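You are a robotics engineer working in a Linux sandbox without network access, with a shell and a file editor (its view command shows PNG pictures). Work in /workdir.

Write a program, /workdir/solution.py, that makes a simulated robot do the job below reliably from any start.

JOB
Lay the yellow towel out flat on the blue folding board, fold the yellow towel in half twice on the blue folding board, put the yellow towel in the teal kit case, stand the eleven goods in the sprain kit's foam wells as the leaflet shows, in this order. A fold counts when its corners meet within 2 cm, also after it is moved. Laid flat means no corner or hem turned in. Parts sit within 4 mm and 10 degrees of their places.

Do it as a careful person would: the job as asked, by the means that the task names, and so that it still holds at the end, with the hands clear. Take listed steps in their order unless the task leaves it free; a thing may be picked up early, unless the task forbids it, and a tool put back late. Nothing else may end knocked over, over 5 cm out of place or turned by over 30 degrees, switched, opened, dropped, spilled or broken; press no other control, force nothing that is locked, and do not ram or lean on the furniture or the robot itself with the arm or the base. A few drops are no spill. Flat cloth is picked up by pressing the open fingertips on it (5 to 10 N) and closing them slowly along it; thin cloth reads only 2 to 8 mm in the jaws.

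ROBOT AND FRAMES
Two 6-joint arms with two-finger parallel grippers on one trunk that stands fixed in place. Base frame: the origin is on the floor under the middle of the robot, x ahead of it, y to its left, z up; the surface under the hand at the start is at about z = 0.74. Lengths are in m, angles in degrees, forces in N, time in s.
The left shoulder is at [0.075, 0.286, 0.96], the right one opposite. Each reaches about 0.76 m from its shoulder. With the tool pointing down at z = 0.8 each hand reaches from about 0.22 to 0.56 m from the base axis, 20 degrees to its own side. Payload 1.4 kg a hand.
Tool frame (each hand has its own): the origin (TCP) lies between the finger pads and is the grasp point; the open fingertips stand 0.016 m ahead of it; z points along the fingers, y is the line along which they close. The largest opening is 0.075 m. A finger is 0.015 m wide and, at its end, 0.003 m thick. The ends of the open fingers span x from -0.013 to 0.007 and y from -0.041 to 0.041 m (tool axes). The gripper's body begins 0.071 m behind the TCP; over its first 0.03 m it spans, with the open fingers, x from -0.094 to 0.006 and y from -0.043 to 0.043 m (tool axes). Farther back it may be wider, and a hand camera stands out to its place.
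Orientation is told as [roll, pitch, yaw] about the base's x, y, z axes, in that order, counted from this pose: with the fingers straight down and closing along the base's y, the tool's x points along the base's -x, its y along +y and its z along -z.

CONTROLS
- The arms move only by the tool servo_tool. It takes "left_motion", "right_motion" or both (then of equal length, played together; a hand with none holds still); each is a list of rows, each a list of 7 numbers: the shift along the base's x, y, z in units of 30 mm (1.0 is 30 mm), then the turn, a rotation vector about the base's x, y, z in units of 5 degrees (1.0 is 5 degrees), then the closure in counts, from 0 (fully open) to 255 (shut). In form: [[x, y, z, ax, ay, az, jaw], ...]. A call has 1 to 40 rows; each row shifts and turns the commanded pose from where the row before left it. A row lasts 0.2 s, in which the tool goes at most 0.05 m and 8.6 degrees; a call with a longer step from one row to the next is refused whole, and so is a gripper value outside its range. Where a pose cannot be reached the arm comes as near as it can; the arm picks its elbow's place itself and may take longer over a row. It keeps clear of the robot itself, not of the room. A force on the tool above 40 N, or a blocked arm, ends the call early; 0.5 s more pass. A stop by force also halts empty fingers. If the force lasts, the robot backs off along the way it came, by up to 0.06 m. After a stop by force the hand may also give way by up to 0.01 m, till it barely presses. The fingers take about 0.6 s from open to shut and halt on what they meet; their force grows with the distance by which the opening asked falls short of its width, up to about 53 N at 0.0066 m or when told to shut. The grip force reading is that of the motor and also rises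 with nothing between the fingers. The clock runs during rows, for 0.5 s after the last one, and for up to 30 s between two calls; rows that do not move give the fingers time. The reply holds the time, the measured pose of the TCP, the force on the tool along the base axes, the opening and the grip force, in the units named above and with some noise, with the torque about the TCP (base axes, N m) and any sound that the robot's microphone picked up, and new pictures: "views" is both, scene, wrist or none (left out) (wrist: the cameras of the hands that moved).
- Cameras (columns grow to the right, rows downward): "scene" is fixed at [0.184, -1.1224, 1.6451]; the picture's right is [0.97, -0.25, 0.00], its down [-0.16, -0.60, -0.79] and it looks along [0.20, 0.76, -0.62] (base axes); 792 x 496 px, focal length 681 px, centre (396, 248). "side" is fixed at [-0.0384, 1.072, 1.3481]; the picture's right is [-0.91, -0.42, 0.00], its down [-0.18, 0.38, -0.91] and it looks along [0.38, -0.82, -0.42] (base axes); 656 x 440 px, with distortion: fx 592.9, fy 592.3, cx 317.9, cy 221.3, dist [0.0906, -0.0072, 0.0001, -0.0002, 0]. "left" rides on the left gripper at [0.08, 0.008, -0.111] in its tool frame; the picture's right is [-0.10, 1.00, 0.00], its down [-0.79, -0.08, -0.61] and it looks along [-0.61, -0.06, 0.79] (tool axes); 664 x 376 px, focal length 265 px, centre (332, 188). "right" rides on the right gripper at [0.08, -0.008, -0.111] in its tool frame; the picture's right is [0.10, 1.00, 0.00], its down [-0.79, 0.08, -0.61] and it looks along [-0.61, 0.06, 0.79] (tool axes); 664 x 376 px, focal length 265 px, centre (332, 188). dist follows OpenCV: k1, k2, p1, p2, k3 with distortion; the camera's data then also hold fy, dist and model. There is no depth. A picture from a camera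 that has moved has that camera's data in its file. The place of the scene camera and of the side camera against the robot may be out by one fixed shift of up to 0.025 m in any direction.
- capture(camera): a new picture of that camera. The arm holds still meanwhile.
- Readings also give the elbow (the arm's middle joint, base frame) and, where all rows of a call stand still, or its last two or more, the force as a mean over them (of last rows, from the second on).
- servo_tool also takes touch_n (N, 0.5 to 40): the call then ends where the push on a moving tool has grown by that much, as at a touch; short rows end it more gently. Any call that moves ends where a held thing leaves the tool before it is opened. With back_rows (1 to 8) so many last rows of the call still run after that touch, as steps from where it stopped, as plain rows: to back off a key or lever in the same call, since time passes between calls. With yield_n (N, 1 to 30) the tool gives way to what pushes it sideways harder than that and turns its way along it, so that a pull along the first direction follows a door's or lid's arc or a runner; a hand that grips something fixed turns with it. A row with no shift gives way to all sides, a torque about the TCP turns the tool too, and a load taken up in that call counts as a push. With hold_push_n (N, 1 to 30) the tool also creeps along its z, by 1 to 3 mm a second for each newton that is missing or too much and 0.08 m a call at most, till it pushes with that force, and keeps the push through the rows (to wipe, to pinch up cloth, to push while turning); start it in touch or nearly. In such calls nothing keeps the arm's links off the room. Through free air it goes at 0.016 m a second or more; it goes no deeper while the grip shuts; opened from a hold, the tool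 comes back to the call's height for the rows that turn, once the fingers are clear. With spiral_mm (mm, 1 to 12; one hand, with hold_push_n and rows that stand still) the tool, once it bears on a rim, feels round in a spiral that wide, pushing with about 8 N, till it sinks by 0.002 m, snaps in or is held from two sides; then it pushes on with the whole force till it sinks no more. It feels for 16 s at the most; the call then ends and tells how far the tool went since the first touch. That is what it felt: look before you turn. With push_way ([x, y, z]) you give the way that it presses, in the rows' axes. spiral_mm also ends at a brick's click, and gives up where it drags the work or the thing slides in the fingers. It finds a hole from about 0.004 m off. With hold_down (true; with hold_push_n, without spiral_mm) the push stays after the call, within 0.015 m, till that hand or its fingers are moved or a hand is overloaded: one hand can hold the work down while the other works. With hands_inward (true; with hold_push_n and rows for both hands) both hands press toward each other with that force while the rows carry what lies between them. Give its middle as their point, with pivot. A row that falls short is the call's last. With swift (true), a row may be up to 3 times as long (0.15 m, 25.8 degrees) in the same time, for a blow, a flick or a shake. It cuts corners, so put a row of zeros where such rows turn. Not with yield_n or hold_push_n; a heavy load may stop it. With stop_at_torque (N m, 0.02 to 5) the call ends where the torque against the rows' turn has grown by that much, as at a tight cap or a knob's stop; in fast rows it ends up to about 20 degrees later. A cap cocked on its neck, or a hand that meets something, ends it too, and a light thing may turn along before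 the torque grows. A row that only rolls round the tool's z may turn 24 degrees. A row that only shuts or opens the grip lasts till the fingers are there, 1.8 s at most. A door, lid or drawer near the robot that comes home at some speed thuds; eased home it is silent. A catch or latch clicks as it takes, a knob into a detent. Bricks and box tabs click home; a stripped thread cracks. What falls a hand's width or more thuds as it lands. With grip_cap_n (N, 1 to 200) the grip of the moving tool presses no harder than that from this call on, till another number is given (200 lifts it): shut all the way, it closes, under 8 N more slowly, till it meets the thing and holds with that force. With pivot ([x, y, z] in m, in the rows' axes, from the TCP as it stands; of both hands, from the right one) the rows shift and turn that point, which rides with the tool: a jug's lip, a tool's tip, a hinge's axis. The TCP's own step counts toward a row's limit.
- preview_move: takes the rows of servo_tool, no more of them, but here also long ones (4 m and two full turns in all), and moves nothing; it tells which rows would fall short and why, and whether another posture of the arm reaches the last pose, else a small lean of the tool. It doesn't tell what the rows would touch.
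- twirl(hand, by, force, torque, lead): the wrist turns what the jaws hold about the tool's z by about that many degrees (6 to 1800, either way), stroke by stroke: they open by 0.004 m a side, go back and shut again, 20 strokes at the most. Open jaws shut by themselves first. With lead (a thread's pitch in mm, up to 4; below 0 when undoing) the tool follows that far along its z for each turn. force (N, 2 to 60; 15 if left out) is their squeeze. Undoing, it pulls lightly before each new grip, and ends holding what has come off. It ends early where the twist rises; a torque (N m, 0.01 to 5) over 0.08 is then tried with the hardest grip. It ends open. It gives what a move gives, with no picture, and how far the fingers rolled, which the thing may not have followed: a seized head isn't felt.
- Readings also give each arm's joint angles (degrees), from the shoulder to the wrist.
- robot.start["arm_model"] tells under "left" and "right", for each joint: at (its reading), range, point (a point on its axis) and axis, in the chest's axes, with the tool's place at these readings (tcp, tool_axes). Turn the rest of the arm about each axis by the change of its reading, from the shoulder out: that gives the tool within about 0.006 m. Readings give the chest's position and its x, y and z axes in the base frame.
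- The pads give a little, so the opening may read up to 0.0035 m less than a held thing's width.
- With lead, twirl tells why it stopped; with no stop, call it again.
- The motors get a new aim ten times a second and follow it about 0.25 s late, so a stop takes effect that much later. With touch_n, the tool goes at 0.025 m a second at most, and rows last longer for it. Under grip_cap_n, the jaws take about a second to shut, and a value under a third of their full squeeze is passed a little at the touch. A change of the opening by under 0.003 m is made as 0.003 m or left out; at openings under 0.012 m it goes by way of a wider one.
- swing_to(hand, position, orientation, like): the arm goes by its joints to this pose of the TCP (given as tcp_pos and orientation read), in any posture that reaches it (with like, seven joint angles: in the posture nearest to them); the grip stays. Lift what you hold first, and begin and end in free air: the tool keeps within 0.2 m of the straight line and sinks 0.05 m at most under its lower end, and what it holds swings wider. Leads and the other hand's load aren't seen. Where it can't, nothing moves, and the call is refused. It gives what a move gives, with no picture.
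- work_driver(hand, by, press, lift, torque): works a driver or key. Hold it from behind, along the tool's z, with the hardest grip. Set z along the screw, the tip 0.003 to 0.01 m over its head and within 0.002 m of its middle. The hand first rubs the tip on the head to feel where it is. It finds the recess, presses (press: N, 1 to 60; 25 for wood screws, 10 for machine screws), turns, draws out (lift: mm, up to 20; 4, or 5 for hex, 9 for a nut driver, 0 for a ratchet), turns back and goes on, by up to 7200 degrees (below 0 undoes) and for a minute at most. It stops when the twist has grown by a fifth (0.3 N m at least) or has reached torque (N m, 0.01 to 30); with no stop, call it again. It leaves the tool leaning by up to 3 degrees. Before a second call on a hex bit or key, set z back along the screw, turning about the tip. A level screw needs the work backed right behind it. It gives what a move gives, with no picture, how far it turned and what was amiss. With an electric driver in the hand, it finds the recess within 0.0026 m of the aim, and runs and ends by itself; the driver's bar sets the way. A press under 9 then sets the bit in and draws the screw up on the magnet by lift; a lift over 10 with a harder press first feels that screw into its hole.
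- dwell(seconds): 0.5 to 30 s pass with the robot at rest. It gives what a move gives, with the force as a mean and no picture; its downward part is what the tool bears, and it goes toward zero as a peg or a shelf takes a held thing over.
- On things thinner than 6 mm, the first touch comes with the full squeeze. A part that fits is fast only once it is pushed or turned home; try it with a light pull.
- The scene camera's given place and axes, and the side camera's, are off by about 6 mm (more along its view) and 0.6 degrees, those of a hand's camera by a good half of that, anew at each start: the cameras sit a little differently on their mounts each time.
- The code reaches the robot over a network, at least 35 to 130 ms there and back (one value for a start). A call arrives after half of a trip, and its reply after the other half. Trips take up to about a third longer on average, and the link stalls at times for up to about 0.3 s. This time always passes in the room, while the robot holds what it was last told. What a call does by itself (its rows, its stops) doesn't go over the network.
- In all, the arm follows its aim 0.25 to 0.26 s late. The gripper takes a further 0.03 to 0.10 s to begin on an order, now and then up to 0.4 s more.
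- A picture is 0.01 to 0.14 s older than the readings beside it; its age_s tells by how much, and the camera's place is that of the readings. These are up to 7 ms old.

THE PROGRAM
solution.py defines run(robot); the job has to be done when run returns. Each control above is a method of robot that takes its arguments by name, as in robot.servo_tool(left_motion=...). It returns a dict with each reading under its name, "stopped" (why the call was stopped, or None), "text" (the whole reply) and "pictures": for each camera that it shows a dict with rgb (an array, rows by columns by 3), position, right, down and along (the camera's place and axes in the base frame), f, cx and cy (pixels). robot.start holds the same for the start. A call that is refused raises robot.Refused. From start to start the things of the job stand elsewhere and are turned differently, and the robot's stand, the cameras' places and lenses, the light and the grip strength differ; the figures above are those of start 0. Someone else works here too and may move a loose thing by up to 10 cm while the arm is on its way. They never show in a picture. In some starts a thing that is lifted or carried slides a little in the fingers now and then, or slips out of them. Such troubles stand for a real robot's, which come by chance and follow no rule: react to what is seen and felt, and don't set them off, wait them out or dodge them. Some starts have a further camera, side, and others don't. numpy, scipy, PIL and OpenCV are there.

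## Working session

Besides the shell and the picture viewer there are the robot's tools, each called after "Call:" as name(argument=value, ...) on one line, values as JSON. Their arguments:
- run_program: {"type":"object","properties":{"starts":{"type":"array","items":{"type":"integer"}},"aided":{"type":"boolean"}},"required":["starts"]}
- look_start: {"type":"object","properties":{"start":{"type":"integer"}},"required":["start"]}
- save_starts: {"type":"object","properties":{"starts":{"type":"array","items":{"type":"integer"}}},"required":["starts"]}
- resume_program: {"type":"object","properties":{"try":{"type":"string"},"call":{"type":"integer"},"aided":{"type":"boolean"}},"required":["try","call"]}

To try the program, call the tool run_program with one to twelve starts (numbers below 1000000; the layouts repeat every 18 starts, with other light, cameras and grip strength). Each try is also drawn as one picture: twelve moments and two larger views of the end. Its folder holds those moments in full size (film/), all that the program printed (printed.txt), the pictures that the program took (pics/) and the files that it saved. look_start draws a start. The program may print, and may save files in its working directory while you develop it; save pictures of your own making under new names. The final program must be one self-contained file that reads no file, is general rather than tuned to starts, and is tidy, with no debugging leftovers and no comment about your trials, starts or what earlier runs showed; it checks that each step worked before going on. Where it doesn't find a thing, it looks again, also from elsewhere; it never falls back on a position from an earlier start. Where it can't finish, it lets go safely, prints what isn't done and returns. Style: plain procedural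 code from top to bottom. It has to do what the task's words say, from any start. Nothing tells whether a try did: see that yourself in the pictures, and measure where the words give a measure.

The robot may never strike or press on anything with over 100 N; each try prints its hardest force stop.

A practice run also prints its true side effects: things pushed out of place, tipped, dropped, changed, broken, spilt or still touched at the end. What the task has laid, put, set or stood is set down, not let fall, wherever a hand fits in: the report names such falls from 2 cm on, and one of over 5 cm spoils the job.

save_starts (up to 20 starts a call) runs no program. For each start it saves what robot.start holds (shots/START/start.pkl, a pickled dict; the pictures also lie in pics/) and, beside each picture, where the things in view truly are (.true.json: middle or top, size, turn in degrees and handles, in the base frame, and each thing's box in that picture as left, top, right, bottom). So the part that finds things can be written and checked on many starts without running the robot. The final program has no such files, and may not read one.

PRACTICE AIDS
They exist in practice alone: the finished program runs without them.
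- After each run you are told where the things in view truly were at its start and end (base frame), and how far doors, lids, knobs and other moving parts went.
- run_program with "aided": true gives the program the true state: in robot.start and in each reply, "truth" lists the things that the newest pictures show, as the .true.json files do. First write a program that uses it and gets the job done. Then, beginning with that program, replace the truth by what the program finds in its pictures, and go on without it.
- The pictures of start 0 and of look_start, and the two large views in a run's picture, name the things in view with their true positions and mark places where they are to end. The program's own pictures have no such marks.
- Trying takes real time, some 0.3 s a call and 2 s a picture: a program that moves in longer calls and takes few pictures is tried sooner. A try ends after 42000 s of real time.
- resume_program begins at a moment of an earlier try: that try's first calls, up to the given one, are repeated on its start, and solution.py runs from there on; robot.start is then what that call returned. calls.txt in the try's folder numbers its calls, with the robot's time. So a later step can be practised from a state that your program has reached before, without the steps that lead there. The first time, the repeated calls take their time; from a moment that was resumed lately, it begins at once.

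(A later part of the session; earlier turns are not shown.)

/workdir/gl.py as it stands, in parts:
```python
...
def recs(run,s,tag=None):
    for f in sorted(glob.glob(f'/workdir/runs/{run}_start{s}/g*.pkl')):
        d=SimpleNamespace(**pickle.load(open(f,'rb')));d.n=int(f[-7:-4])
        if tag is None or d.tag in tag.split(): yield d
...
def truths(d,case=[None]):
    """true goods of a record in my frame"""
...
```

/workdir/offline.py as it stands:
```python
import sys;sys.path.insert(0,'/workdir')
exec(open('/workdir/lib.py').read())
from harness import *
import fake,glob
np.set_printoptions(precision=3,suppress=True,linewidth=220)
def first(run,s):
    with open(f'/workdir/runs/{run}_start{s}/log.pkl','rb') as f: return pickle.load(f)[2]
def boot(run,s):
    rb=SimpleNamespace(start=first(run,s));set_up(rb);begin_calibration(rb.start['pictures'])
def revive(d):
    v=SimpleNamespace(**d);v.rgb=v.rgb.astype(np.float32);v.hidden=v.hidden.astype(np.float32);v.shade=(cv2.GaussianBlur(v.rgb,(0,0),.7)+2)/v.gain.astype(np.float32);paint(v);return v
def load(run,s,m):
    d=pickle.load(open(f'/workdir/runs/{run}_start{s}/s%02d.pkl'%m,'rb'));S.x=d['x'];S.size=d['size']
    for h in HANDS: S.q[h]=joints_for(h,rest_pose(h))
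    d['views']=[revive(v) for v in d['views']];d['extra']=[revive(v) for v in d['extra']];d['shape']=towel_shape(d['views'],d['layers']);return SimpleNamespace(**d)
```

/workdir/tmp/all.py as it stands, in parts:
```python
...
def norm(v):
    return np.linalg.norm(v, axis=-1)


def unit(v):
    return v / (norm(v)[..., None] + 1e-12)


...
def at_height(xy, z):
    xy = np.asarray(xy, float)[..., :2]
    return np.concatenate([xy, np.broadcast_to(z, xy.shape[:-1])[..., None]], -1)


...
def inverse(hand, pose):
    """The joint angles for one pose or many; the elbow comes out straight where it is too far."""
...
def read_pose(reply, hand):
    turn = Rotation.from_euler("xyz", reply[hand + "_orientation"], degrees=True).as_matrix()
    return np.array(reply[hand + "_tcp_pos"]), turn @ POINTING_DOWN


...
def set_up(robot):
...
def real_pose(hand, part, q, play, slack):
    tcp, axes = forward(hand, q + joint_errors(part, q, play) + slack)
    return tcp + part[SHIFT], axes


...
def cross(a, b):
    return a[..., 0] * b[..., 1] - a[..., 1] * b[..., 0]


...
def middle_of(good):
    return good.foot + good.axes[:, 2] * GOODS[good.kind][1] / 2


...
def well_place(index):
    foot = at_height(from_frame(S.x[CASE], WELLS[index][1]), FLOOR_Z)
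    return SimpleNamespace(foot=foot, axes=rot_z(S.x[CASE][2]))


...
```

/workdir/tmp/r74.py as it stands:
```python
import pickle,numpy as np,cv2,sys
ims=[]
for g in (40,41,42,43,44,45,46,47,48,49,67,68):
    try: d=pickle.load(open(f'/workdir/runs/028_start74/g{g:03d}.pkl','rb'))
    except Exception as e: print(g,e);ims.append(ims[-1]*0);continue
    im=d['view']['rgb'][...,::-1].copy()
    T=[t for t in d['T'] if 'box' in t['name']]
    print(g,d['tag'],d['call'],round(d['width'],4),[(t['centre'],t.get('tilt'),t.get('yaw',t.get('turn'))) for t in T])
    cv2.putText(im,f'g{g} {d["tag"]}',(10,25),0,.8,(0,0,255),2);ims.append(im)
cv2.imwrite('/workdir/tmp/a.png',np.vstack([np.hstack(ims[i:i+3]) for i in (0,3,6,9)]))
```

```bash
cd /workdir; cat src/b_sight.py
```

```text
# ---------------------------------------------------------------------------------------------- pictures

def sample(image, uv):
    """Bilinear values of an image at pixel positions."""
    flat = (uv.reshape(-1, 2) - 0.5).clip(-9, 9999).astype(np.float32)
    count = len(flat)
    grid = np.resize(flat, (count // 512 + 1, 512, 2)) if count else np.zeros((1, 1, 2), np.float32)
    values = cv2.remap(image.astype(np.float32, copy=False), grid, None, cv2.INTER_LINEAR,
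                       borderMode=cv2.BORDER_REPLICATE)
    return values.reshape(-1, *image.shape[2:])[:count].reshape(uv.shape[:-1] + image.shape[2:])


def project(view, points):
    local = (points - view.pose[0]) @ view.pose[1]
    return view.centre + view.f * local[..., :2] / np.maximum(local[..., 2:], 1e-3)


def rays(view, uv):
    return at_height((uv - view.centre) / view.f, 1.0) @ view.pose[1].T


def on_level(view, uv, z):
    """Where the rays through these pixels meet a height."""
    ray = rays(view, uv)
    return view.pose[0] + ray * ((z - view.pose[0][2]) / np.minimum(ray[..., 2], -1e-3))[..., None]


def in_sight(view, uv):
    """Which pixel positions lie in the picture and are not hidden by the camera's own hand."""
    inside = (uv > 1).all(-1) & (uv < 2 * view.centre - 1).all(-1)
    return inside & (sample(view.hidden, uv) == 0)


def behind_beam(camera, points):
    """Which points the robot's own beam hides from a camera's place."""
    low, high = ((BEAM_MIDDLE + side * BEAM_HALF - camera) / (points - camera + 1e-9) for side in (-1, 1))
    return np.maximum(np.minimum(low, high).max(-1), 0) < np.minimum(np.maximum(low, high).min(-1), 1)


def pixels_of(mask):
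    return np.argwhere(mask)[:, ::-1] + 0.5


def grow(mask, pixels):
    disc = cv2.getStructuringElement(cv2.MORPH_ELLIPSE, (2 * abs(pixels) + 1,) * 2)
    return (cv2.dilate if pixels > 0 else cv2.erode)(mask.astype(np.uint8), disc) > 0


def table_colour(view):
    """The colour of the bare table top in a picture."""
    uv = np.mgrid[2:2 * view.centre[0]:4, 2:2 * view.centre[1]:4].reshape(2, -1).T
    xy = on_level(view, uv, TABLE_Z)[:, :2]
    rgb = sample(view.rgb, uv[outside_box(xy - [0.5, 0], [0.3, 0.6]) < 0]) + 2
    rgb = rgb[(np.abs(np.log(rgb / rgb[:, 1:2]) - [0, 0, -0.1]) < [0.16, 1, 0.2]).all(1)]
    if len(rgb) < 50:
        return None
    return np.median(rgb[rgb[:, 1] >= np.percentile(rgb[:, 1], 75)], 0)


def hand_outline(hand, width):
    """The part of a wrist picture that the hand hides at an opening."""
    camera = SimpleNamespace(pose=camera_mount(hand, S.x), f=S.lens[hand][0], centre=S.lens[hand][1])
    mask = np.zeros((2 * camera.centre[::-1]).astype(int), np.uint8)
    parts = [(FINGER + [0, width / 2, 0]) * [1, side, 1] for side in (1, -1)] + [PALM]
    for part in parts:
        for first in range(0, len(part) - 4, 4):
            cv2.fillConvexPoly(mask, cv2.convexHull(project(camera, part[first:first + 8]).astype(np.int32)), 1)
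    return grow(mask, 4 if hand in S.fingers_seen else 12).astype(np.float32)


def paint(view):
    """Sort a view's pixels by their colours."""
    red, green, blue = np.moveaxis(view.shade, 2, 0)
    view.warm, view.cool, view.light = np.log(red / green), np.log(blue / green), green
    warm, cool = view.warm, view.cool
    view.blue = (cool > 0.27) & (warm > -0.33) & (warm < 0) & (green > 0.15) & (green < 0.7)
    view.teal = (warm < -0.3) & (cool > 0.04) & (cool < 0.3) & (green > 0.2)
    view.yellow = (cool < -0.25) & (warm > -0.06) & (warm < 0.2) & (green > 0.1)
    view.bare = (np.abs(warm - 0.02) < 0.13) & (cool > -0.25) & (cool < 0.09) & (green > 0.33)
    view.pale = (np.abs(warm) < 0.12) & (np.abs(cool) < 0.16) & (green > 0.55)
    view.foamy, view.likeness = np.minimum(1.3 * red - 0.3 * green, 0.5), {}


def make_view(camera, picture):
    """A picture with its camera's pose and its colours taken against the table's."""
    view = SimpleNamespace(camera=camera, f=picture["f"], centre=np.array([picture["cx"], picture["cy"]]))
    view.rgb = picture["rgb"].astype(np.float32)
    if camera in HANDS:
        place, axes = given_pose(picture)
        axes = axes @ S.mount[camera][1].T
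        view.q, view.play = inverse(camera, (place - axes @ S.mount[camera][0], axes)), S.play[camera].copy()
        view.hidden = hand_outline(camera, opening(camera))
    else:
        view.hidden = np.zeros(view.rgb.shape[:2], np.float32)
    view.slack = np.zeros(SLACK.size)
    view.pose = camera_pose(view, S.x, view.slack)
    table = table_colour(view)
    if camera not in S.white:
        S.white[camera] = table if table is not None else np.array([190.0, 190.0, 170.0])
    white = S.white[camera]
    exposure = np.clip(table[1] / white[1], 0.7, 1.4) if table is not None else 1.0
    view.shade = (cv2.GaussianBlur(view.rgb, (0, 0), 0.7) + 2) / (white * exposure).astype(np.float32)
    paint(view)
    if camera in HANDS and camera not in S.fingers_seen and opening(camera) > 0.07:
        see_fingers(view)
        view.pose = camera_pose(view, S.x, view.slack)
    uv = np.mgrid[2:2 * view.centre[0]:4, 2:2 * view.centre[1]:4].T
    beam = grow(behind_beam(view.pose[0], view.pose[0] + 2 * rays(view, uv)), 1).astype(np.float32)
    view.hidden = np.maximum(view.hidden, cv2.resize(beam, view.hidden.shape[::-1]))
    return view


def level_grid(middle, half, step):
    """Points of a level grid; rows run along x and columns along y."""
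    x, y = (np.arange(-h, h + step / 2, step) for h in np.broadcast_to(half, 2))
    return np.stack(np.meshgrid(x, y, indexing="ij"), -1) + np.asarray(middle)[:2]


# ------------------------------------------------------------------------------------------- calibration
# One Kalman filter holds the places of the board and the case, each arm's joint errors and camera mount,
# and the scene camera's error. Every picture of the board's or the case's edges refines it.

BOARD, CASE = slice(0, 3), slice(3, 6)
PART = {"left": slice(6, 28), "right": slice(28, 50), "scene": slice(50, 56)}
OFFSET, BACKLASH, DROOP, SHIFT = slice(0, 6), slice(6, 12), 12, slice(13, 16)
MOUNT_TURN, MOUNT_SHIFT = slice(16, 19), slice(19, 22)
ARM_MEAN = np.r_[np.zeros(6), np.array([-0.05, -0.05, 0, -0.2, -0.15, -0.25, 0.6]) * DEG, np.zeros(9)]
ARM_SPREAD = np.r_[np.array([0.7, 0.7, 0.7, 3.5, 2.5, 4, 0.1, 0.1, 0.15, 0.2, 0.2, 0.2, 0.5]) * DEG,
                   [0.005] * 3, [0.45 * DEG] * 3, [0.004] * 3]
SCENE_SPREAD = np.r_[[0.7 * DEG] * 3, [0.016] * 3]
SLACK = np.r_[np.array([0.1, 0.12, 0.15, 0.25, 0.25, 0.25]) * DEG, [0.0007] * 3]
FINGER = np.array([[x, y, z] for z, low, thick in ((0.016, -0.006, 0.003), (-0.013, -0.026, 0.011),
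                                                   (-0.04, -0.07, 0.026), (-0.062, -0.094, 0.028))
                   for x, y in ((0.007, 0), (0.005, thick), (low, 0), (low, 0.003))])
PALM = np.array([[x, y, z] for z, y0 in ((-0.057, 0.036), (-0.072, 0.046), (-0.1, 0.046))
                 for x in (0.006, -0.094) for y in (-y0, y0)])
FINGER_EDGES = np.array([[(-0.023, 0.0002, -0.008), (-0.010, 0.0002, 0.010)],
                         [(0.0058, 0.0008, 0.0156), (0.0058, 0.0022, 0.0156)],
                         [(0.006, 0.0036, 0.013), (0.006, 0.0068, -0.006)]])


def joint_errors(part, q, play):
    droop = part[DROOP] * np.cos(q[..., 1:4].sum(-1, keepdims=True)) * np.eye(6)[3]
    return part[OFFSET] + part[BACKLASH] * play + droop


def real_pose(hand, part, q, play, slack):
    tcp, axes = forward(hand, q + joint_errors(part, q, play) + slack)
    return tcp + part[SHIFT], axes


def camera_mount(hand, x):
    part = x[PART[hand]]
    return S.mount[hand][0] + part[MOUNT_SHIFT], turn_of(part[MOUNT_TURN]) @ S.mount[hand][1]


def camera_pose(view, x, slack):
    part = x[PART[view.camera]]
    if view.camera not in HANDS:
        place, axes = S.mount[view.camera]
        return place + part[3:], turn_of(part[:3]) @ axes
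    tcp, axes = real_pose(view.camera, part, view.q, view.play, slack[:6])
    place, turn = camera_mount(view.camera, x)
    return tcp + axes @ place + slack[6:], axes @ turn


def given_pose(picture):
    axes = Rotation.from_matrix(np.c_[picture["right"], picture["down"], picture["along"]]).as_matrix()
    return np.array(picture["position"]), axes


def rectangle_edges(middle, half, count, extent):
    """Points and outward normals along a rectangle's sides."""
    along = np.linspace(-extent, extent, count)[:, None]
    normals = np.array([[1, 0], [-1, 0], [0, 1], [0, -1]])
    points = [middle + (normal + along * normal[::-1]) * half for normal in normals]
    return np.vstack(points), np.repeat(normals, count, 0)


def well_edges(kind, middle):
    if kind == "box":
        return rectangle_edges(middle, BOX_HALF + WELL_PLAY, 5, 0.7)
    count = 14 if kind == "vial" else 24
    normals = direction(np.arange(count) * 2 * np.pi / count)
    return middle + normals * (GOODS[kind][0] + WELL_PLAY), normals


def picture_normals(view, points, normals):
    """Pixel positions of points on level edges, and the edges' outward normals in the picture."""
    uv = project(view, points)
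    along = unit(project(view, points + 0.001 * np.cross(UP, normals)) - uv)
    across = np.stack([along[:, 1], -along[:, 0]], 1)
    return uv, across * np.sign(((project(view, points + 0.001 * normals) - uv) * across).sum(1))[:, None]


def edge_facing(view, points, normals):
    """Above zero where a level edge's normal points away from the camera."""
    sight = points - view.pose[0]
    return (sight[:, :2] * normals[:, :2]).sum(1) / np.abs(sight[:, 2])


def find_rise(profiles, steps):
    """Place and size of the steepest rise in each profile."""
    slope = profiles[:, 2:] - profiles[:, :-2]
    best, rows = slope[:, 1:-1].argmax(1) + 1, np.arange(len(slope))
    before, peak, after = slope[rows, best - 1], slope[rows, best], slope[rows, best + 1]
    shift = np.clip((before - after) / (2 * (before - 2 * peak + after) - 1e-9), -1, 1)
    return steps[best + 1] + shift * (steps[1] - steps[0]), peak


def outline_matches(view, frame, x, reach):
    """Pixels where the board's or the case's colour meets the table, each with the nearest model point."""
    half, top, colour = (BOARD_HALF, BOARD_Z, view.blue) if frame is BOARD else (CASE_HALF, RIM_Z, view.teal)
    table = grow(grow(view.bare, -2), 2)
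    patches = ndimage.label(~table & (view.hidden == 0))[0]
    within = project(view, at_height(from_frame(x[frame], level_grid((0, 0), 0.8 * half, 0.02)), top))
    within = within[in_sight(view, within) & (sample(colour, within) > 0.5)].astype(int)
    counts = np.bincount(patches[within[:, 1], within[:, 0]], minlength=patches.max() + 1)
    colour = colour & (counts > 0.15 * len(within))[patches]
    border = grow(grow(colour, -1) if frame is BOARD else colour, 3) & ~table & grow(table, 1)
    uv = pixels_of(border & (view.hidden == 0))
    local = to_frame(x[frame], on_level(view, uv, top))
    keep = np.flatnonzero(np.abs(outside_box(local, half)) < reach)
    keep = keep[::len(keep) // 120 + 1]
    uv, local = uv[keep], local[keep]
    side = np.eye(2)[(np.abs(local) - half).argmax(1)]
    normals = side * np.sign(local)
    local = local * (1 - side) + normals * half
    normals = at_height(normals, 0.0) @ rot_z(x[frame][2]).T
    points = at_height(from_frame(x[frame], local), top)
    points[edge_facing(view, points, normals) < 0, 2] = TABLE_Z + 0.001
    return at_height(local, points[:, 2]), uv, picture_normals(view, points, normals)[1], len(uv)


def rim_matches(view, frame, x, reach):
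    """The sharp edges near the board's outline, or near the far side of the case's rim."""
    half, top = (BOARD_HALF, BOARD_Z) if frame is BOARD else (CASE_HALF, RIM_Z)
    local, normals = rectangle_edges(0, half, *((30, 0.96) if frame is BOARD else (16, 0.85)))
    normals = at_height(normals, 0.0) @ rot_z(x[frame][2]).T
    points = at_height(from_frame(x[frame], local), top)
    near = edge_facing(view, points, normals) < 0.03
    points[near, 2] = TABLE_Z + 0.001
    uv, across = picture_normals(view, points, normals)
    steps = np.arange(-reach - 1.5, reach + 1.6, 0.5)
    lines = uv[:, None] + steps[:, None] * across[:, None]
    usable = in_sight(view, lines).all(1) & (sample(view.covered, uv) == 0) & ~(near & (frame is CASE))
    usable &= (sample(view.yellow, lines).max(1) == 0) & (sample(view.pale, lines[:, -1]) > 0.5)
    usable &= sample(view.pale, lines[:, 0]) < 0.5
    offset, size = find_rise(sample(view.shade[..., 0], lines), steps)
    good = usable & (size > 0.05) & (np.abs(offset) < reach)
    return at_height(local, points[:, 2])[good], (uv + across * offset[:, None])[good], across[good], usable.sum()


def well_matches(view, frame, x, reach, slide=0):
    """The edges of the empty wells, after sliding their pattern by up to `slide` pixels to its best fit."""
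    parts = [well_edges(*WELLS[i]) for i in range(len(WELLS)) if i not in S.filled or len(S.filled) == len(WELLS)]
    local, normals = (np.vstack(p) for p in zip(*parts))
    points = at_height(from_frame(x[frame], local), FOAM_Z)
    uv, across = picture_normals(view, points, at_height(normals, 0.0) @ rot_z(x[frame][2]).T)
    clear = sample(view.covered, uv) == 0
    if slide:
        spots = uv[clear] + level_grid((0, 0), slide, 1.5).reshape(-1, 1, 2)
        rise = sample(view.foamy, spots + 2.5 * across[clear]) - sample(view.foamy, spots - 2.5 * across[clear])
        votes = (np.clip(rise, -0.1, 0.1) * in_sight(view, spots)).sum(1)
        uv = uv + level_grid((0, 0), slide, 1.5).reshape(-1, 2)[votes.argmax()]
    steps = np.arange(-reach - 1.5, reach + 1.6, 0.5)
    lines = uv[:, None] + steps[:, None] * across[:, None]
    profiles = sample(view.foamy, lines)
    usable = clear & in_sight(view, lines).all(1) & (sample(view.yellow, lines).max(1) == 0)
    offset, size = find_rise(profiles, steps)
    good = usable & (size > 0.02) & (np.abs(offset) < reach)
    return at_height(local, FOAM_Z)[good], (uv + across * offset[:, None])[good], across[good], usable.sum()


def silhouette(view, good):
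    """The pixels that a good covers, or would cover if nothing stood before it."""
    points = good.foot + outline_points(good.kind) @ good.axes.T
    mask = np.zeros(view.rgb.shape[:2], np.uint8)
    if ((points - view.pose[0]) @ view.pose[1][:, 2]).min() > 0.01:
        cv2.fillConvexPoly(mask, cv2.convexHull((16 * project(view, points) - 8).astype(np.int32)), 1, shift=4)
    return mask > 0


def edge_rows(view, frame, x, matches):
    """Pixel misfits of matched edge points, with their slopes by the thing's place and the camera's motion."""
    local, uv, across, _ = matches
    points = at_height(from_frame(x[frame], local), local[:, 2])
    seen = project(view, points)
    depth = (points - view.pose[0]) @ view.pose[1][:, 2]
    slope = np.c_[across * view.f, -(across * (seen - view.centre)).sum(1)] @ view.pose[1].T / depth[:, None]
    by_place = np.c_[slope[:, :2], np.cross(points - at_height(x[frame], 0.0), slope)[:, 2]]
    by_camera = -np.c_[np.cross(points - view.pose[0], slope), slope]
    return ((seen - uv) * across).sum(1), by_place, by_camera


def camera_slopes(view, z):
    """How the camera turns and shifts with each entry of the state and the slack."""
    size = len(S.x)
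    slopes = np.zeros((6, len(z)))
    for i in [*range(size)[PART[view.camera]], *range(size, len(z))]:
        nudged = z + 1e-5 * (np.arange(len(z)) == i)
        place, axes = camera_pose(view, nudged[:size], nudged[size:])
        turn = axes @ view.pose[1].T
        slopes[:, i] = np.r_[turn[2, 1], turn[0, 2], turn[1, 0], place - view.pose[0]] / 1e-5
    return slopes


def fit_view(view, stages, case_spread, looseness):
    """Fit the state to a picture; gives the new state, its information and the share of edges that agree."""
    size = len(S.x)
    spread = S.cov.copy()
    spread[CASE, CASE] += np.diag(np.square([case_spread, case_spread, 5 * case_spread]))
    prior = np.diag(np.r_[np.zeros(size), (SLACK * looseness) ** -2.0])
    prior[:size, :size] = np.linalg.inv(spread)
    start = np.r_[S.x, np.zeros(SLACK.size)]
    z = start.copy()
    view.pose = camera_pose(view, z[:size], z[size:])
    for noise, searches in stages:
        matches = [(frame, search(view, frame, z, *limits)) for search, frame, *limits in searches]
        slopes = camera_slopes(view, z)
        for _ in range(3):
            information, pull, agree = prior.copy(), prior @ (start - z), []
            for frame, found in matches:
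                misfit, by_place, by_camera = edge_rows(view, frame, z, found)
                rows = by_camera @ slopes
                rows[:, frame] = by_place
                weight = 1 / (1 + (misfit / noise) ** 2) / (2.5 * noise) ** 2
                information += rows.T * weight @ rows
                pull -= rows.T @ (weight * misfit)
                agree.append(((np.abs(misfit) < 0.8).sum(), found[3]))
            z = z + np.linalg.solve(information, pull)
            view.pose = camera_pose(view, z[:size], z[size:])
    return z, information, np.array(agree), (z - start) @ prior @ (z - start)


def outline_stage(reach, noise):
    return noise, [(outline_matches, frame, reach) for frame in (BOARD, CASE)]


def edge_stage(reach, noise, slide=0):
    return noise, [(rim_matches, BOARD, reach), (rim_matches, CASE, reach), (well_matches, CASE, reach, slide)]


FINE_FIT = [edge_stage(4, 1.5, 9), edge_stage(3, 1), edge_stage(2.5, 0.5), edge_stage(2, 0.4)]
NEAR_FIT = [outline_stage(0.03, 6), outline_stage(0.015, 2), edge_stage(4, 2, 15)] + FINE_FIT
WIDE_FIT = [outline_stage(0.09, 25), outline_stage(0.06, 12), outline_stage(0.04, 6)] + NEAR_FIT


def locate(view):
    """Refine the view's pose and the calibration by the edges in it; tells whether they agreed."""
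    size = len(S.x)
    view.located = view.case_seen = False
    view.covered = grow(sum((silhouette(view, good) for good in S.goods), view.hidden) > 0, 5).astype(np.float32)
    tries = [(FINE_FIT, 0.0002, 1)] * (view.camera in S.known)
    tries += [(WIDE_FIT, 0.0002, 1), (NEAR_FIT, 0.003, 1), (WIDE_FIT, 0.03, 1), (WIDE_FIT, 0.0002, 12)]
    for stages, case_spread, looseness in tries:
        z, information, agree, surprise = fit_view(view, stages, case_spread, looseness)
        if agree[:, 0].sum() >= 25 and (agree[:, 0] >= 0.65 * agree[:, 1] - 8).all() and surprise < 45:
            S.x, S.cov = z[:size], np.linalg.inv(information)[:size, :size]
            view.slack, view.located, view.case_seen = z[size:], True, agree[1:, 0].sum() >= 30
            S.known.add(view.camera)
            break
    view.pose = camera_pose(view, S.x, view.slack)
    return view.located


def finger_pixels(view, x):
    """Points on the fingertips' outlines in a wrist picture, with their outward normals."""
    camera = SimpleNamespace(pose=camera_mount(view.camera, x), f=view.f, centre=view.centre)
    points, normals = [], []
    for side in (1, -1):
        for a, b in project(camera, (FINGER_EDGES + [0, opening(view.camera) / 2, 0]) * [1, side, 1]):
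            points.append(np.linspace(a, b, 6))
            normals.append(np.tile(side * unit(b - a)[::-1] * [1, -1], (6, 1)))
    return np.vstack(points), np.vstack(normals)


def see_fingers(view):
    """Refine a hand camera's mount by where the empty fingers show in its picture."""
    bright = np.log(np.minimum(view.shade.max(2), 0.5))
    uv, across = finger_pixels(view, S.x)
    slides = level_grid((0, 0), 15, 1.0).reshape(-1, 1, 2)
    rise = sample(bright, uv + slides + 2 * across) - sample(bright, uv + slides - 2 * across)
    steps = np.arange(-5, 5.1, 0.5)
    uv = uv + slides[np.clip(rise, -0.3, 0.3).sum(1).argmax()]
    offset, size = find_rise(sample(view.shade.max(2), uv[:, None] + steps[:, None] * across[:, None]), steps)
    seen, good = uv + across * offset[:, None], (size > 0.015) & (np.abs(offset) < 3.5)
    slopes = [finger_pixels(view, S.x + 1e-5 * nudge)[0] for nudge in np.eye(len(S.x))[PART[view.camera]][-6:]]
    uv = finger_pixels(view, S.x)[0]
    rows = np.zeros((len(uv), len(S.x)))
    rows[:, PART[view.camera]][:, -6:] = ((np.array(slopes) - uv) * across).sum(2).T / 1e-5
    misfit, weight = ((seen - uv) * across).sum(1), good / 1.2 ** 2
    for _ in range(4):
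        cov = np.linalg.inv(np.linalg.inv(S.cov) + rows.T * weight @ rows)
        change = cov @ rows.T @ (weight * misfit)
        left = misfit - rows @ change
        weight = good / (1 + (left / 0.5) ** 2) / 1.2 ** 2
    if ((np.abs(left) < 0.8) & good).reshape(6, 6).mean(1).min() > 0.6:
        S.x, S.cov = S.x + change, cov
        S.fingers_seen.add(view.camera)
        view.hidden = hand_outline(view.camera, opening(view.camera))


def rough_place(views, half, top, colour, yaws):
    """Slide the outline of the board or the case over the colours seen on the table."""
    step = 0.01
    grid = level_grid((0.5, 0), (0.6, 0.9), step)
    own, bare, dark = np.zeros((3,) + grid.shape[:2], np.float32)
    for view in views:
        uv = project(view, at_height(grid, top))
        own += sample(getattr(view, colour), uv) * in_sight(view, uv)
        bare += sample(view.pale, uv) * in_sight(view, uv)
        dark += sample((view.light < 0.5) & ~view.blue & ~view.teal & ~view.yellow, uv) * in_sight(view, uv)
        bare += sample(view.blue & (colour != "blue"), uv) * in_sight(view, uv)
    best = (-np.inf,)
    for yaw in yaws:
        local = to_frame(np.array([0, 0, yaw]), level_grid((0, 0), 0.32, step))
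        distance = outside_box(local, half)
        inside, around = distance < 0, (distance >= 0) & (distance < 0.04)
        foam = inside & (local[..., 0] > BAY_MIDDLE[0] + BAY_HALF[0]) & (colour == "teal")
        score = cv2.filter2D(own, -1, (inside - 0.7 * foam - around).astype(np.float32))
        score += cv2.filter2D(bare, -1, (0.3 * around - inside).astype(np.float32))
        score += cv2.filter2D(dark, -1, 0.4 * foam.astype(np.float32))
        cell = np.unravel_index(score.argmax(), score.shape)
        best = max(best, (score[cell], *grid[cell], yaw))
    if best[0] < 100:
        raise Stuck("the board or the case is not to be seen")
    return np.array(best[1:])


def begin_calibration(pictures):
    S.mount, S.lens, S.white, S.known, S.fingers_seen, S.filled = {}, {}, {}, set(), set(), set()
    S.slack, S.goods, S.held = {hand: np.zeros(6) for hand in HANDS}, [], None
    for camera in PART:
        picture = pictures[camera]
        place, axes = given_pose(picture)
        tcp, tool = read_pose(S.reply, camera) if camera in HANDS else (np.zeros(3), np.eye(3))
        S.mount[camera] = tool.T @ (place - tcp), tool.T @ axes
        S.lens[camera] = picture["f"], np.array([picture["cx"], picture["cy"]])
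    S.x = np.r_[np.zeros(6), ARM_MEAN, ARM_MEAN, np.zeros(6)]
    root = np.diag(np.r_[[0.05, 0.05, 0.15] * 2, ARM_SPREAD, ARM_SPREAD, SCENE_SPREAD])
    for hand in HANDS:
        root[PART[hand], PART[hand]][SHIFT, OFFSET] = -jacobian(hand, HOME) * ARM_SPREAD[OFFSET]
    S.cov = root @ root.T
    views = [make_view(camera, pictures[camera]) for camera in ("scene", "left", "right")]
    S.x[BOARD] = rough_place(views, BOARD_HALF, BOARD_Z, "blue", np.arange(-40, 41, 5) * DEG)
    S.x[CASE] = rough_place(views, CASE_HALF, FOAM_Z, "teal", np.arange(-180, 180, 5) * DEG)
    for view in views:
        locate(view)
    return views
```

```bash
cd /workdir; python3 tmp/r74.py; cat harness.py
```

```text
40 take 425 0.0334 [([0.597, -0.166, 0.767], 0, 72.0)]
41 look_in_hand 433 0.0213 [([0.509, -0.017, 0.793], 12, 85.0)]
42 look_in_hand 437 0.0213 [([0.514, -0.017, 0.784], 5, 85.0)]
43 look_in_hand 440 0.0213 [([0.51, -0.009, 0.801], 16, 85.0)]
44 look_in_hand 443 0.0213 [([0.511, -0.014, 0.782], 8, 85.0)]
45 look_in_hand 446 0.0213 [([0.516, -0.019, 0.801], 8, 84.0)]
46 look_in_hand 450 0.0213 [([0.519, -0.013, 0.788], 10, 86.0)]
47 look_in_hand 453 0.0213 [([0.513, -0.014, 0.798], 8, 86.0)]
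48 look_in_hand 456 0.0213 [([0.514, -0.014, 0.782], 12, 86.0)]
49 stand_goods 461 0.0342 [([0.5, -0.015, 0.775], 59, 85.0)]
67 look_from_above 526 0.0745 [([0.5, -0.015, 0.775], 59, 85.0)]
68 look_from_above 528 0.0745 [([0.5, -0.015, 0.775], 59, 85.0)]
import pickle,time,json
class Rec:
    """dev only: logs calls"""
    def __init__(s,robot):
        s.r=robot;s.start=robot.start;s.Refused=robot.Refused;s.n=0;s.f=open('log.pkl','wb');pickle.dump(('start',{},robot.start),s.f);s.t0=time.time();s.truth=robot.start.get('truth')
    def __getattr__(s,name):
        def call(**kw):
            r=getattr(s.r,name)(**kw);s.n+=1
            q=dict(r);q['real']=time.time()-s.t0
            if r.get('truth'): s.truth=r['truth']
            pickle.dump((name,kw,q),s.f);s.f.flush()
            if r.get('stopped'): print('   call',s.n,'stopped:',r['stopped'])
            return r
        return call
def readlog(path):
    out=[]
    with open(path,'rb') as f:
        while True:
            try: out.append(pickle.load(f))
            except EOFError: return out
```

View /workdir/tmp/a.png

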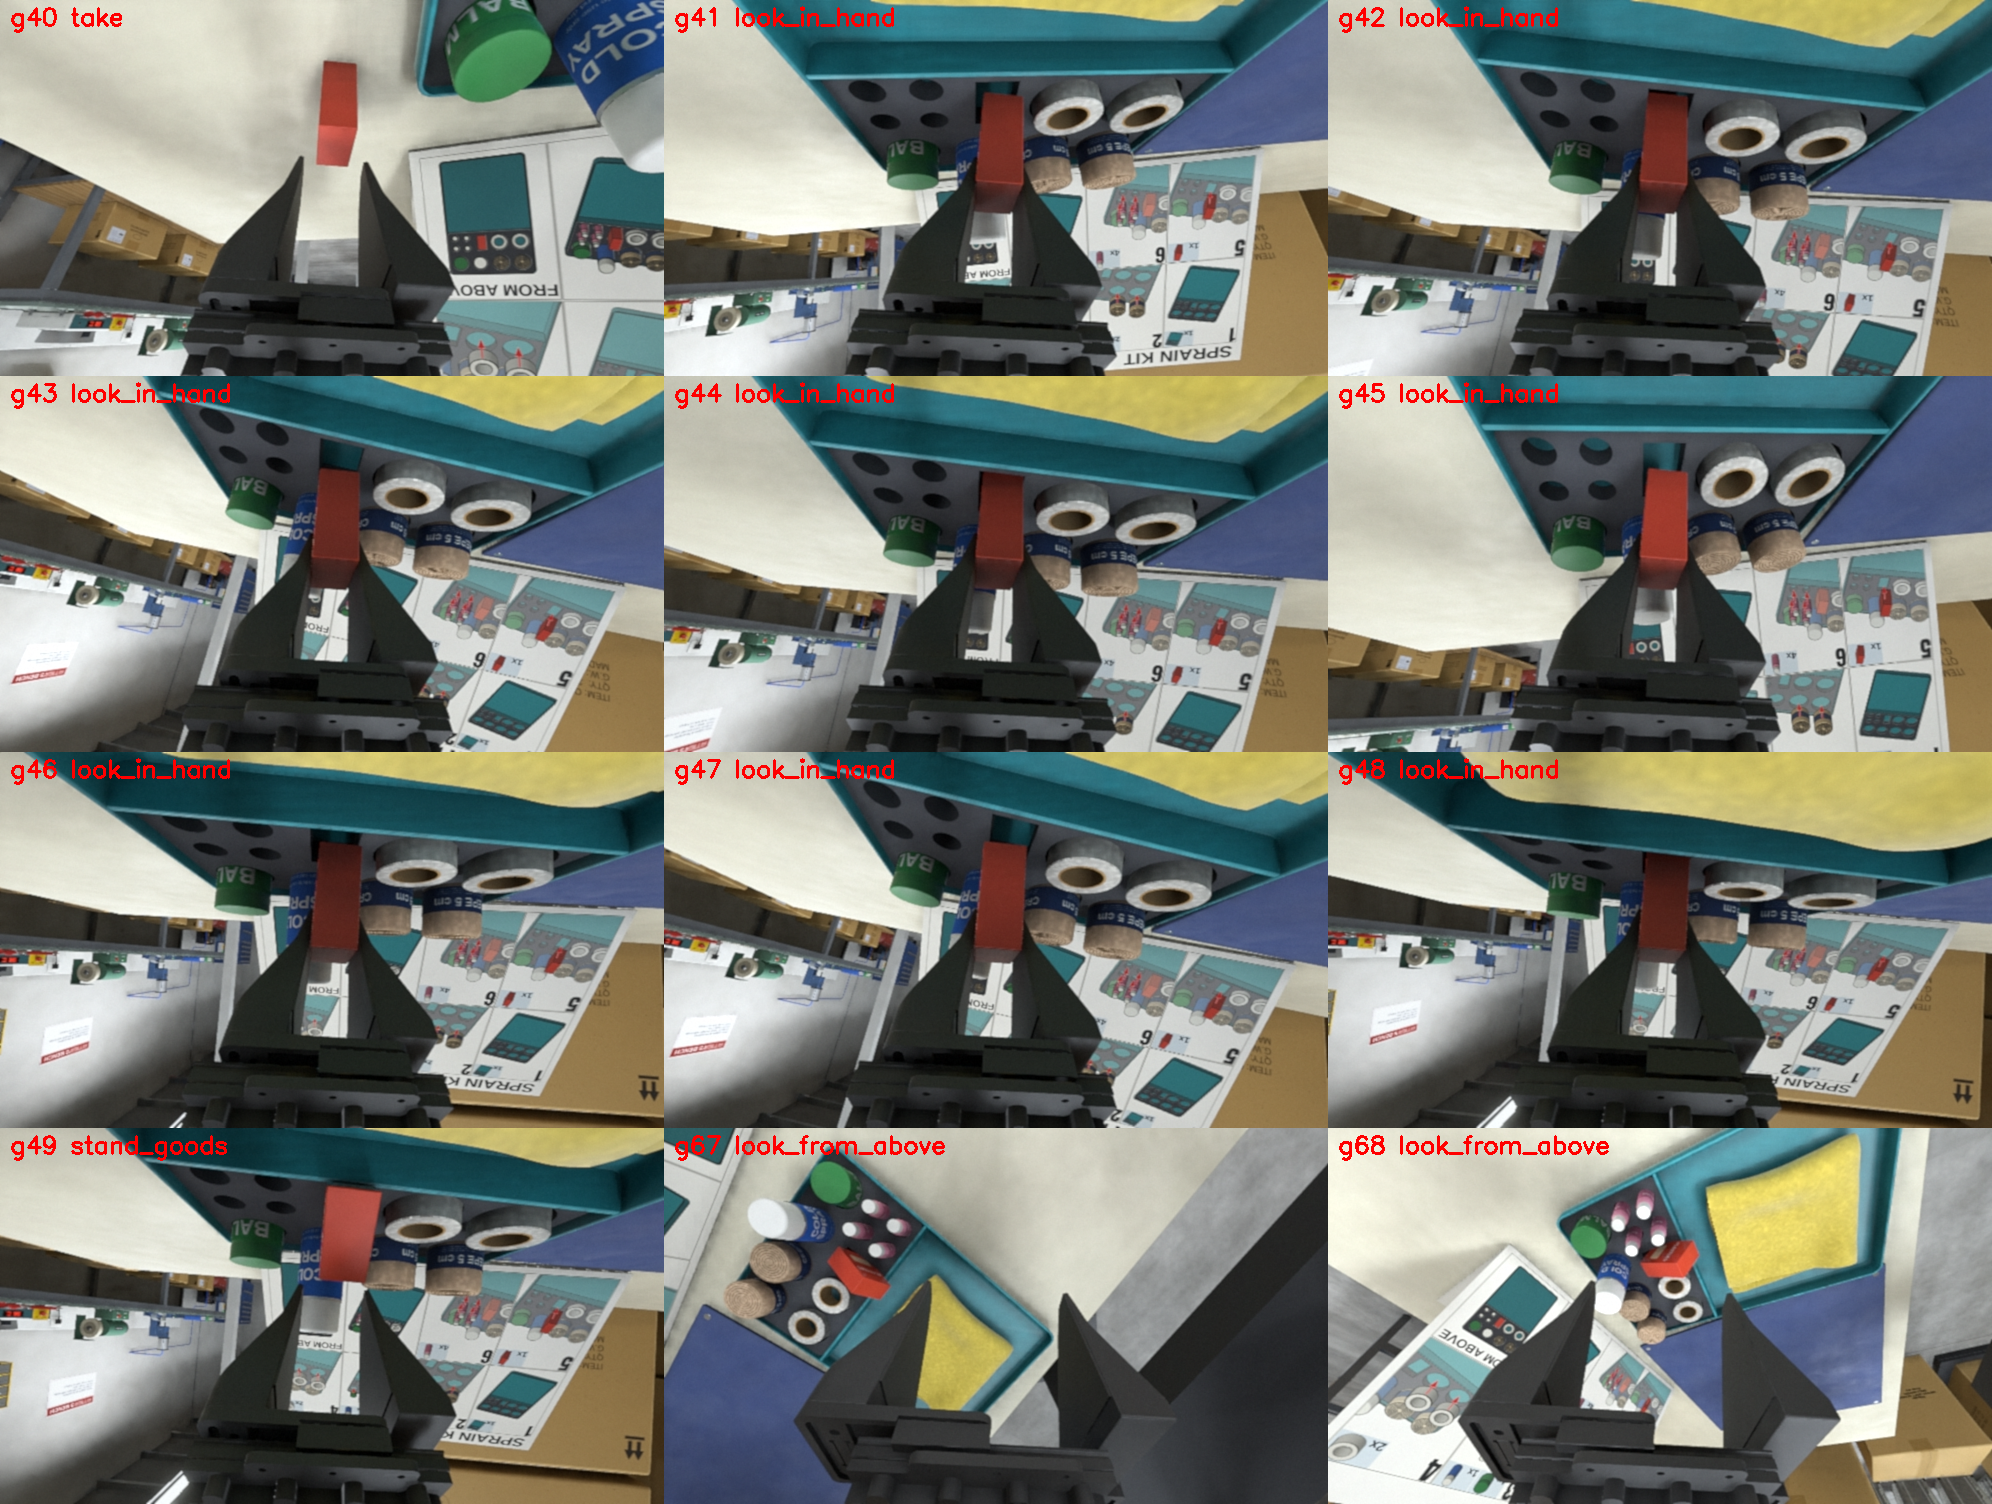

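```bash
cd /workdir; cat > tmp/ins1.py <<'E'
# extract every insertion try: offsets after settling, outcome
exec(open('/workdir/gl.py').read())
out=[]
for run in ('023','026','028'):
  for f in sorted(glob.glob(f'runs/{run}_start*')):
    s=f.split('start')[1]
    if not s.isdigit(): continue
    R=list(recs(run,s))
    if not R: continue
    L=[]
    with open(f+'/log.pkl','rb') as fh:
        while True:
            try:
                n,kw,r=pickle.load(fh)
            except EOFError: break
            if n=='start': rb=SimpleNamespace(start=r);set_up(rb)
            L.append((n,kw,{k:v for k,v in r.items() if k not in('pictures','truth')}))
    for a,b in zip(R,R[1:]):
        Ta=truths(a)
        if a.tag!='look_in_hand' or b.tag!='look_in_hand' or a.target is None or b.target is None: continue
        S.x=b.x
        g=b.target;idx=min(set(range(11))-a.filled,default=None)
        if idx is None or WELLS[idx][0]!=g.kind: continue
        w=well_place(idx)
        if norm((g.foot-w.foot)[:2])>.03 or g.foot[2]>FOAM_Z+.008 or a.target.foot[2]<FOAM_Z+.004: continue
        calls=[(i,)+L[i] for i in range(a.call+1,b.call)]
        Tb=truths(b)
        pick=lambda T,g:min([t for t in T if t.kind==g.kind],key=lambda t:norm(t.centre-middle_of(g)),default=None)
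        ta,tb=pick(Ta,a.target),pick(Tb,g)
        if ta is None or tb is None: continue
        out.append(dict(run=run,s=s,n=a.n,kind=g.kind,idx=idx,xa=a.x,xb=b.x,hold0=a.target.hold,hold1=g.hold,toolA=a.tool,toolB=b.tool,ta=(ta.centre,ta.tilt,ta.t['yaw']),tb=(tb.centre,tb.tilt,tb.t['yaw']),
            readA=read_pose(L[a.call-1][2],'right') if 'right_tcp_pos' in L[a.call-1][2] else None,
            calls=[(i,n,kw.get('right_motion'),read_pose(r,'right'),r['right_force']) for i,n,kw,r in calls if n=='servo_tool'],well=(w.foot,w.axes),base=S.base['right']))
    print(run,s,len(out),flush=True)
pickle.dump(out,open('tmp/ins.pkl','wb'))
E
time python3 tmp/ins1.py | tail -3
```

```text
028 74 473
028 75 489
028 76 506
real	0m8.808s
user	0m4.157s
sys	0m2.984s
```

```bash
cd /workdir; cat > tmp/ins2.py <<'E'
exec(open('/workdir/gl.py').read())
D=[SimpleNamespace(**d) for d in pickle.load(open('tmp/ins.pkl','rb'))]
boot('028',74)
rows=[]
for d in D:
    S.x=d.xa;h=GOODS[d.kind][1]
    def goodpose(tool,hold):
        ax=tool[1]@hold[1].T;return tool[0]-ax@hold[0],ax
    fa,aa=goodpose(d.toolA,d.hold0);fb,ab=goodpose(d.toolB,d.hold1)
    ea=fa+aa[:,2]*h/2-d.ta[0];eb=fb+ab[:,2]*h/2-d.tb[0]
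    # tool after settle: second to last call
    part=S.x[PART['right']]
    def real(rp): return real_pose('right',part,inverse('right',rp),np.zeros(6),np.zeros(6))
    base=real(d.readA);corr=d.toolA[0]-base[0]
    tl=real(d.calls[-2][3]);fs,axs=goodpose((tl[0]+corr,tl[1]),d.hold0)
    way=unit(at_height(aa[:,2],0));bias=.004 if d.kind=='box' else .003
    rad=unit(at_height(fa-d.base,0));tan=np.cross(UP,rad)
    off=fs-d.well[0]+bias*way
    ok=d.tb[0][2]-h/2<FOAM_Z-.007
    e=(ea+eb)/2
    rows.append((d.run,d.s,d.n,d.kind,ok,off@rad,off@tan,e@rad,e@tan,ea[2],way@rad,way@tan,(off-e)@way,(off-e)@rad,(off-e)@tan,fs[2]-FOAM_Z,np.arccos(-d.toolA[1][2,2])/DEG,d.ta[1],np.arccos(aa[2,2])/DEG,d.tb[1],(fb-eb-d.well[0])@rad,(fb-eb-d.well[0])@tan,d.tb[0][2]-h/2-FLOOR_Z))
pickle.dump(rows,open('tmp/ins2.pkl','wb'))
for k in GOODS:
    R=[r for r in rows if r[3]==k];A=np.array([r[4:] for r in R],float);ok=A[:,0]>0
    print(k,len(R),'ok %.2f'%ok.mean())
    for name,j in (('off rad',1),('off tan',2),('err rad',3),('err tan',4),('err z',5),('true along way',8),('true rad',9),('true tan',10),('end rad',16),('end tan',17)):
        print('   %-15s ok %5.1f±%.1f  out %5.1f±%.1f'%(name,A[ok,j].mean()*1e3,A[ok,j].std()*1e3,A[~ok,j].mean()*1e3,A[~ok,j].std()*1e3))
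    b=np.digitize(A[:,9]*1e3,[-3,-2,-1,0,1,2,3]);print('   by true rad',[(i,'%d/%d'%(ok[b==i].sum(),(b==i).sum())) for i in range(8)])
    b=np.digitize(A[:,8]*1e3,[-3,-2,-1,0,1,2,3]);print('   by true way',[(i,'%d/%d'%(ok[b==i].sum(),(b==i).sum())) for i in range(8)])
    b=np.round(np.arctan2(A[:,7],A[:,6])/(np.pi/4)).astype(int)%8;print('   by way dir',[(i*45,'%d/%d'%(ok[b==i].sum(),(b==i).sum())) for i in range(8)])
E
python3 tmp/ins2.py
```

```text
Traceback (most recent call last):
  File "/workdir/tmp/ins2.py", line 15, in <module>
    tl=real(d.calls[-2][3]);fs,axs=goodpose((tl[0]+corr,tl[1]),d.hold0)
            ~~~~~~~^^^^
IndexError: list index out of range
```

```bash
cd /workdir; sed -i 's/^for d in D:/for d in D:\n    if len(d.calls)<2: continue/' tmp/ins2.py; python3 tmp/ins2.py
```

```text
bandage 79 ok 0.84
   off rad         ok  -1.8±1.9  out  -0.5±1.7
   off tan         ok  -0.7±1.7  out  -0.4±1.0
   err rad         ok   0.1±0.8  out   0.8±0.9
   err tan         ok   0.2±0.7  out   0.5±0.4
   err z           ok   0.3±1.0  out   1.0±1.7
   true along way  ok  -0.3±1.8  out  -0.1±1.7
   true rad        ok  -1.9±1.8  out  -1.3±2.0
   true tan        ok  -1.0±1.5  out  -0.8±1.1
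   end rad         ok  -0.5±0.9  out   1.7±2.3
   end tan         ok  -0.8±1.0  out  -2.3±3.1
   by true rad [(0, '18/21'), (1, '8/9'), (2, '17/21'), (3, '13/13'), (4, '7/10'), (5, '3/5'), (6, '0/0'), (7, '0/0')]
   by true way [(0, '2/3'), (1, '7/7'), (2, '14/18'), (3, '14/15'), (4, '16/18'), (5, '10/14'), (6, '2/3'), (7, '1/1')]
   by way dir [(0, '0/0'), (45, '0/0'), (90, '44/54'), (135, '9/10'), (180, '5/5'), (225, '2/4'), (270, '6/6'), (315, '0/0')]
jar 38 ok 0.95
   off rad         ok   1.2±1.6  out  -4.0±9.2
   off tan         ok   0.0±1.8  out   2.1±3.6
   err rad         ok   0.1±0.8  out   3.0±4.8
   err tan         ok   0.3±0.5  out  -0.3±0.3
   err z           ok   0.2±1.0  out  -0.5±4.5
   true along way  ok  -0.8±1.5  out   0.0±1.7
   true rad        ok   1.1±1.5  out  -7.0±14.0
   true tan        ok  -0.3±1.8  out   2.5±4.0
   end rad         ok  -0.1±1.2  out   2.6±10.8
   end tan         ok  -1.3±0.8  out  -1.2±0.8
   by true rad [(0, '0/1'), (1, '2/2'), (2, '2/2'), (3, '2/2'), (4, '11/11'), (5, '10/10'), (6, '6/6'), (7, '3/4')]
   by true way [(0, '3/3'), (1, '2/2'), (2, '11/12'), (3, '8/8'), (4, '9/9'), (5, '2/3'), (6, '1/1'), (7, '0/0')]
   by way dir [(0, '0/0'), (45, '0/0'), (90, '13/13'), (135, '5/5'), (180, '3/3'), (225, '3/4'), (270, '12/13'), (315, '0/0')]
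can 35 ok 1.00
   off rad         ok   0.9±2.0  out   nan±nan
   off tan         ok   0.0±1.5  out   nan±nan
   err rad         ok  -0.3±1.0  out   nan±nan
   err tan         ok   0.4±0.4  out   nan±nan
   err z           ok   0.6±1.3  out   nan±nan
   true along way  ok  -0.4±1.5  out   nan±nan
   true rad        ok   1.1±2.1  out   nan±nan
   true tan        ok  -0.3±1.4  out   nan±nan
   end rad         ok  -0.1±1.3  out   nan±nan
   end tan         ok  -1.1±0.6  out   nan±nan
   by true rad [(0, '0/0'), (1, '4/4'), (2, '3/3'), (3, '2/2'), (4, '8/8'), (5, '7/7'), (6, '5/5'), (7, '6/6')]
   by true way [(0, '2/2'), (1, '2/2'), (2, '7/7'), (3, '11/11'), (4, '9/9'), (5, '1/1'), (6, '3/3'), (7, '0/0')]
   by way dir [(0, '0/0'), (45, '0/0'), (90, '10/10'), (135, '0/0'), (180, '0/0'), (225, '8/8'), (270, '17/17'), (315, '0/0')]
roll 138 ok 0.51
   off rad         ok  -0.4±1.9  out  -0.4±2.0
   off tan         ok  -1.0±1.6  out  -1.6±1.8
   err rad         ok  -0.4±0.7  out  -1.0±1.3
   err tan         ok  -0.1±0.8  out  -0.2±0.8
   err z           ok   0.6±0.9  out   1.0±0.9
   true along way  ok  -0.2±1.8  out  -1.4±2.2
   true rad        ok  -0.0±1.8  out   0.6±2.1
   true tan        ok  -1.0±1.6  out  -1.4±1.8
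   end rad         ok  -0.1±0.8  out   3.5±2.3
   end tan         ok  -0.4±1.4  out  -2.5±2.4
   by true rad [(0, '3/4'), (1, '5/12'), (2, '13/25'), (3, '12/20'), (4, '18/31'), (5, '9/18'), (6, '9/19'), (7, '1/9')]
   by true way [(0, '3/18'), (1, '9/17'), (2, '10/23'), (3, '20/37'), (4, '13/17'), (5, '6/14'), (6, '5/7'), (7, '4/5')]
   by way dir [(0, '0/0'), (45, '0/1'), (90, '12/36'), (135, '23/44'), (180, '31/46'), (225, '2/9'), (270, '2/2'), (315, '0/0')]
box 67 ok 0.49
   off rad         ok  -0.2±1.5  out   0.4±2.5
   off tan         ok  -0.4±1.4  out  -1.6±1.9
   err rad         ok   0.1±1.1  out   0.1±1.5
   err tan         ok   0.1±0.7  out   0.1±0.6
   err z           ok  -0.4±1.5  out   1.1±1.8
   true along way  ok   0.5±1.7  out  -0.8±2.4
   true rad        ok  -0.3±1.7  out   0.3±2.7
   true tan        ok  -0.5±1.4  out  -1.7±1.9
   end rad         ok   0.1±1.6  out   3.8±3.7
   end tan         ok  -0.9±1.3  out  -2.7±2.7
   by true rad [(0, '0/3'), (1, '7/9'), (2, '6/11'), (3, '7/16'), (4, '6/10'), (5, '4/8'), (6, '0/1'), (7, '3/9')]
   by true way [(0, '1/7'), (1, '2/6'), (2, '4/9'), (3, '5/14'), (4, '7/10'), (5, '8/9'), (6, '5/7'), (7, '1/5')]
   by way dir [(0, '2/4'), (45, '0/1'), (90, '9/24'), (135, '2/5'), (180, '10/18'), (225, '2/2'), (270, '3/7'), (315, '5/6')]
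vial 147 ok 0.93
   off rad         ok  -0.7±1.8  out   1.1±2.3
   off tan         ok  -0.4±1.4  out  -0.5±1.8
   err rad         ok   0.2±1.4  out  -1.5±4.0
   err tan         ok   0.4±0.9  out   1.4±2.1
   err z           ok   0.2±1.0  out   0.9±2.5
   true along way  ok   1.4±2.1  out  -2.2±5.5
   true rad        ok  -0.9±2.1  out   2.5±5.1
   true tan        ok  -0.9±1.6  out  -1.9±3.3
   end rad         ok  -0.3±1.2  out   6.4±7.9
   end tan         ok  -0.8±1.1  out  -3.4±4.7
   by true rad [(0, '22/23'), (1, '18/19'), (2, '30/30'), (3, '30/31'), (4, '23/26'), (5, '7/7'), (6, '3/3'), (7, '4/8')]
   by true way [(0, '2/5'), (1, '3/3'), (2, '4/5'), (3, '17/19'), (4, '24/25'), (5, '34/36'), (6, '29/30'), (7, '24/24')]
   by way dir [(0, '0/0'), (45, '0/0'), (90, '0/0'), (135, '24/27'), (180, '30/34'), (225, '51/54'), (270, '32/32'), (315, '0/0')]/workdir/tmp/ins2.py:28: RuntimeWarning: Mean of empty slice.
  print('   %-15s ok %5.1f±%.1f  out %5.1f±%.1f'%(name,A[ok,j].mean()*1e3,A[ok,j].std()*1e3,A[~ok,j].mean()*1e3,A[~ok,j].std()*1e3))
numpy/_core/_methods.py:144: RuntimeWarning: invalid value encountered in scalar divide
  ret = ret.dtype.type(ret / rcount)
numpy/_core/_methods.py:222: RuntimeWarning: Degrees of freedom <= 0 for slice
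  ret = _var(a, axis=axis, dtype=dtype, out=out, ddof=ddof,
numpy/_core/_methods.py:180: RuntimeWarning: invalid value encountered in divide
  arrmean = um.true_divide(arrmean, div, out=arrmean,
numpy/_core/_methods.py:214: RuntimeWarning: invalid value encountered in scalar divide
  ret = ret.dtype.type(ret / rcount)
```

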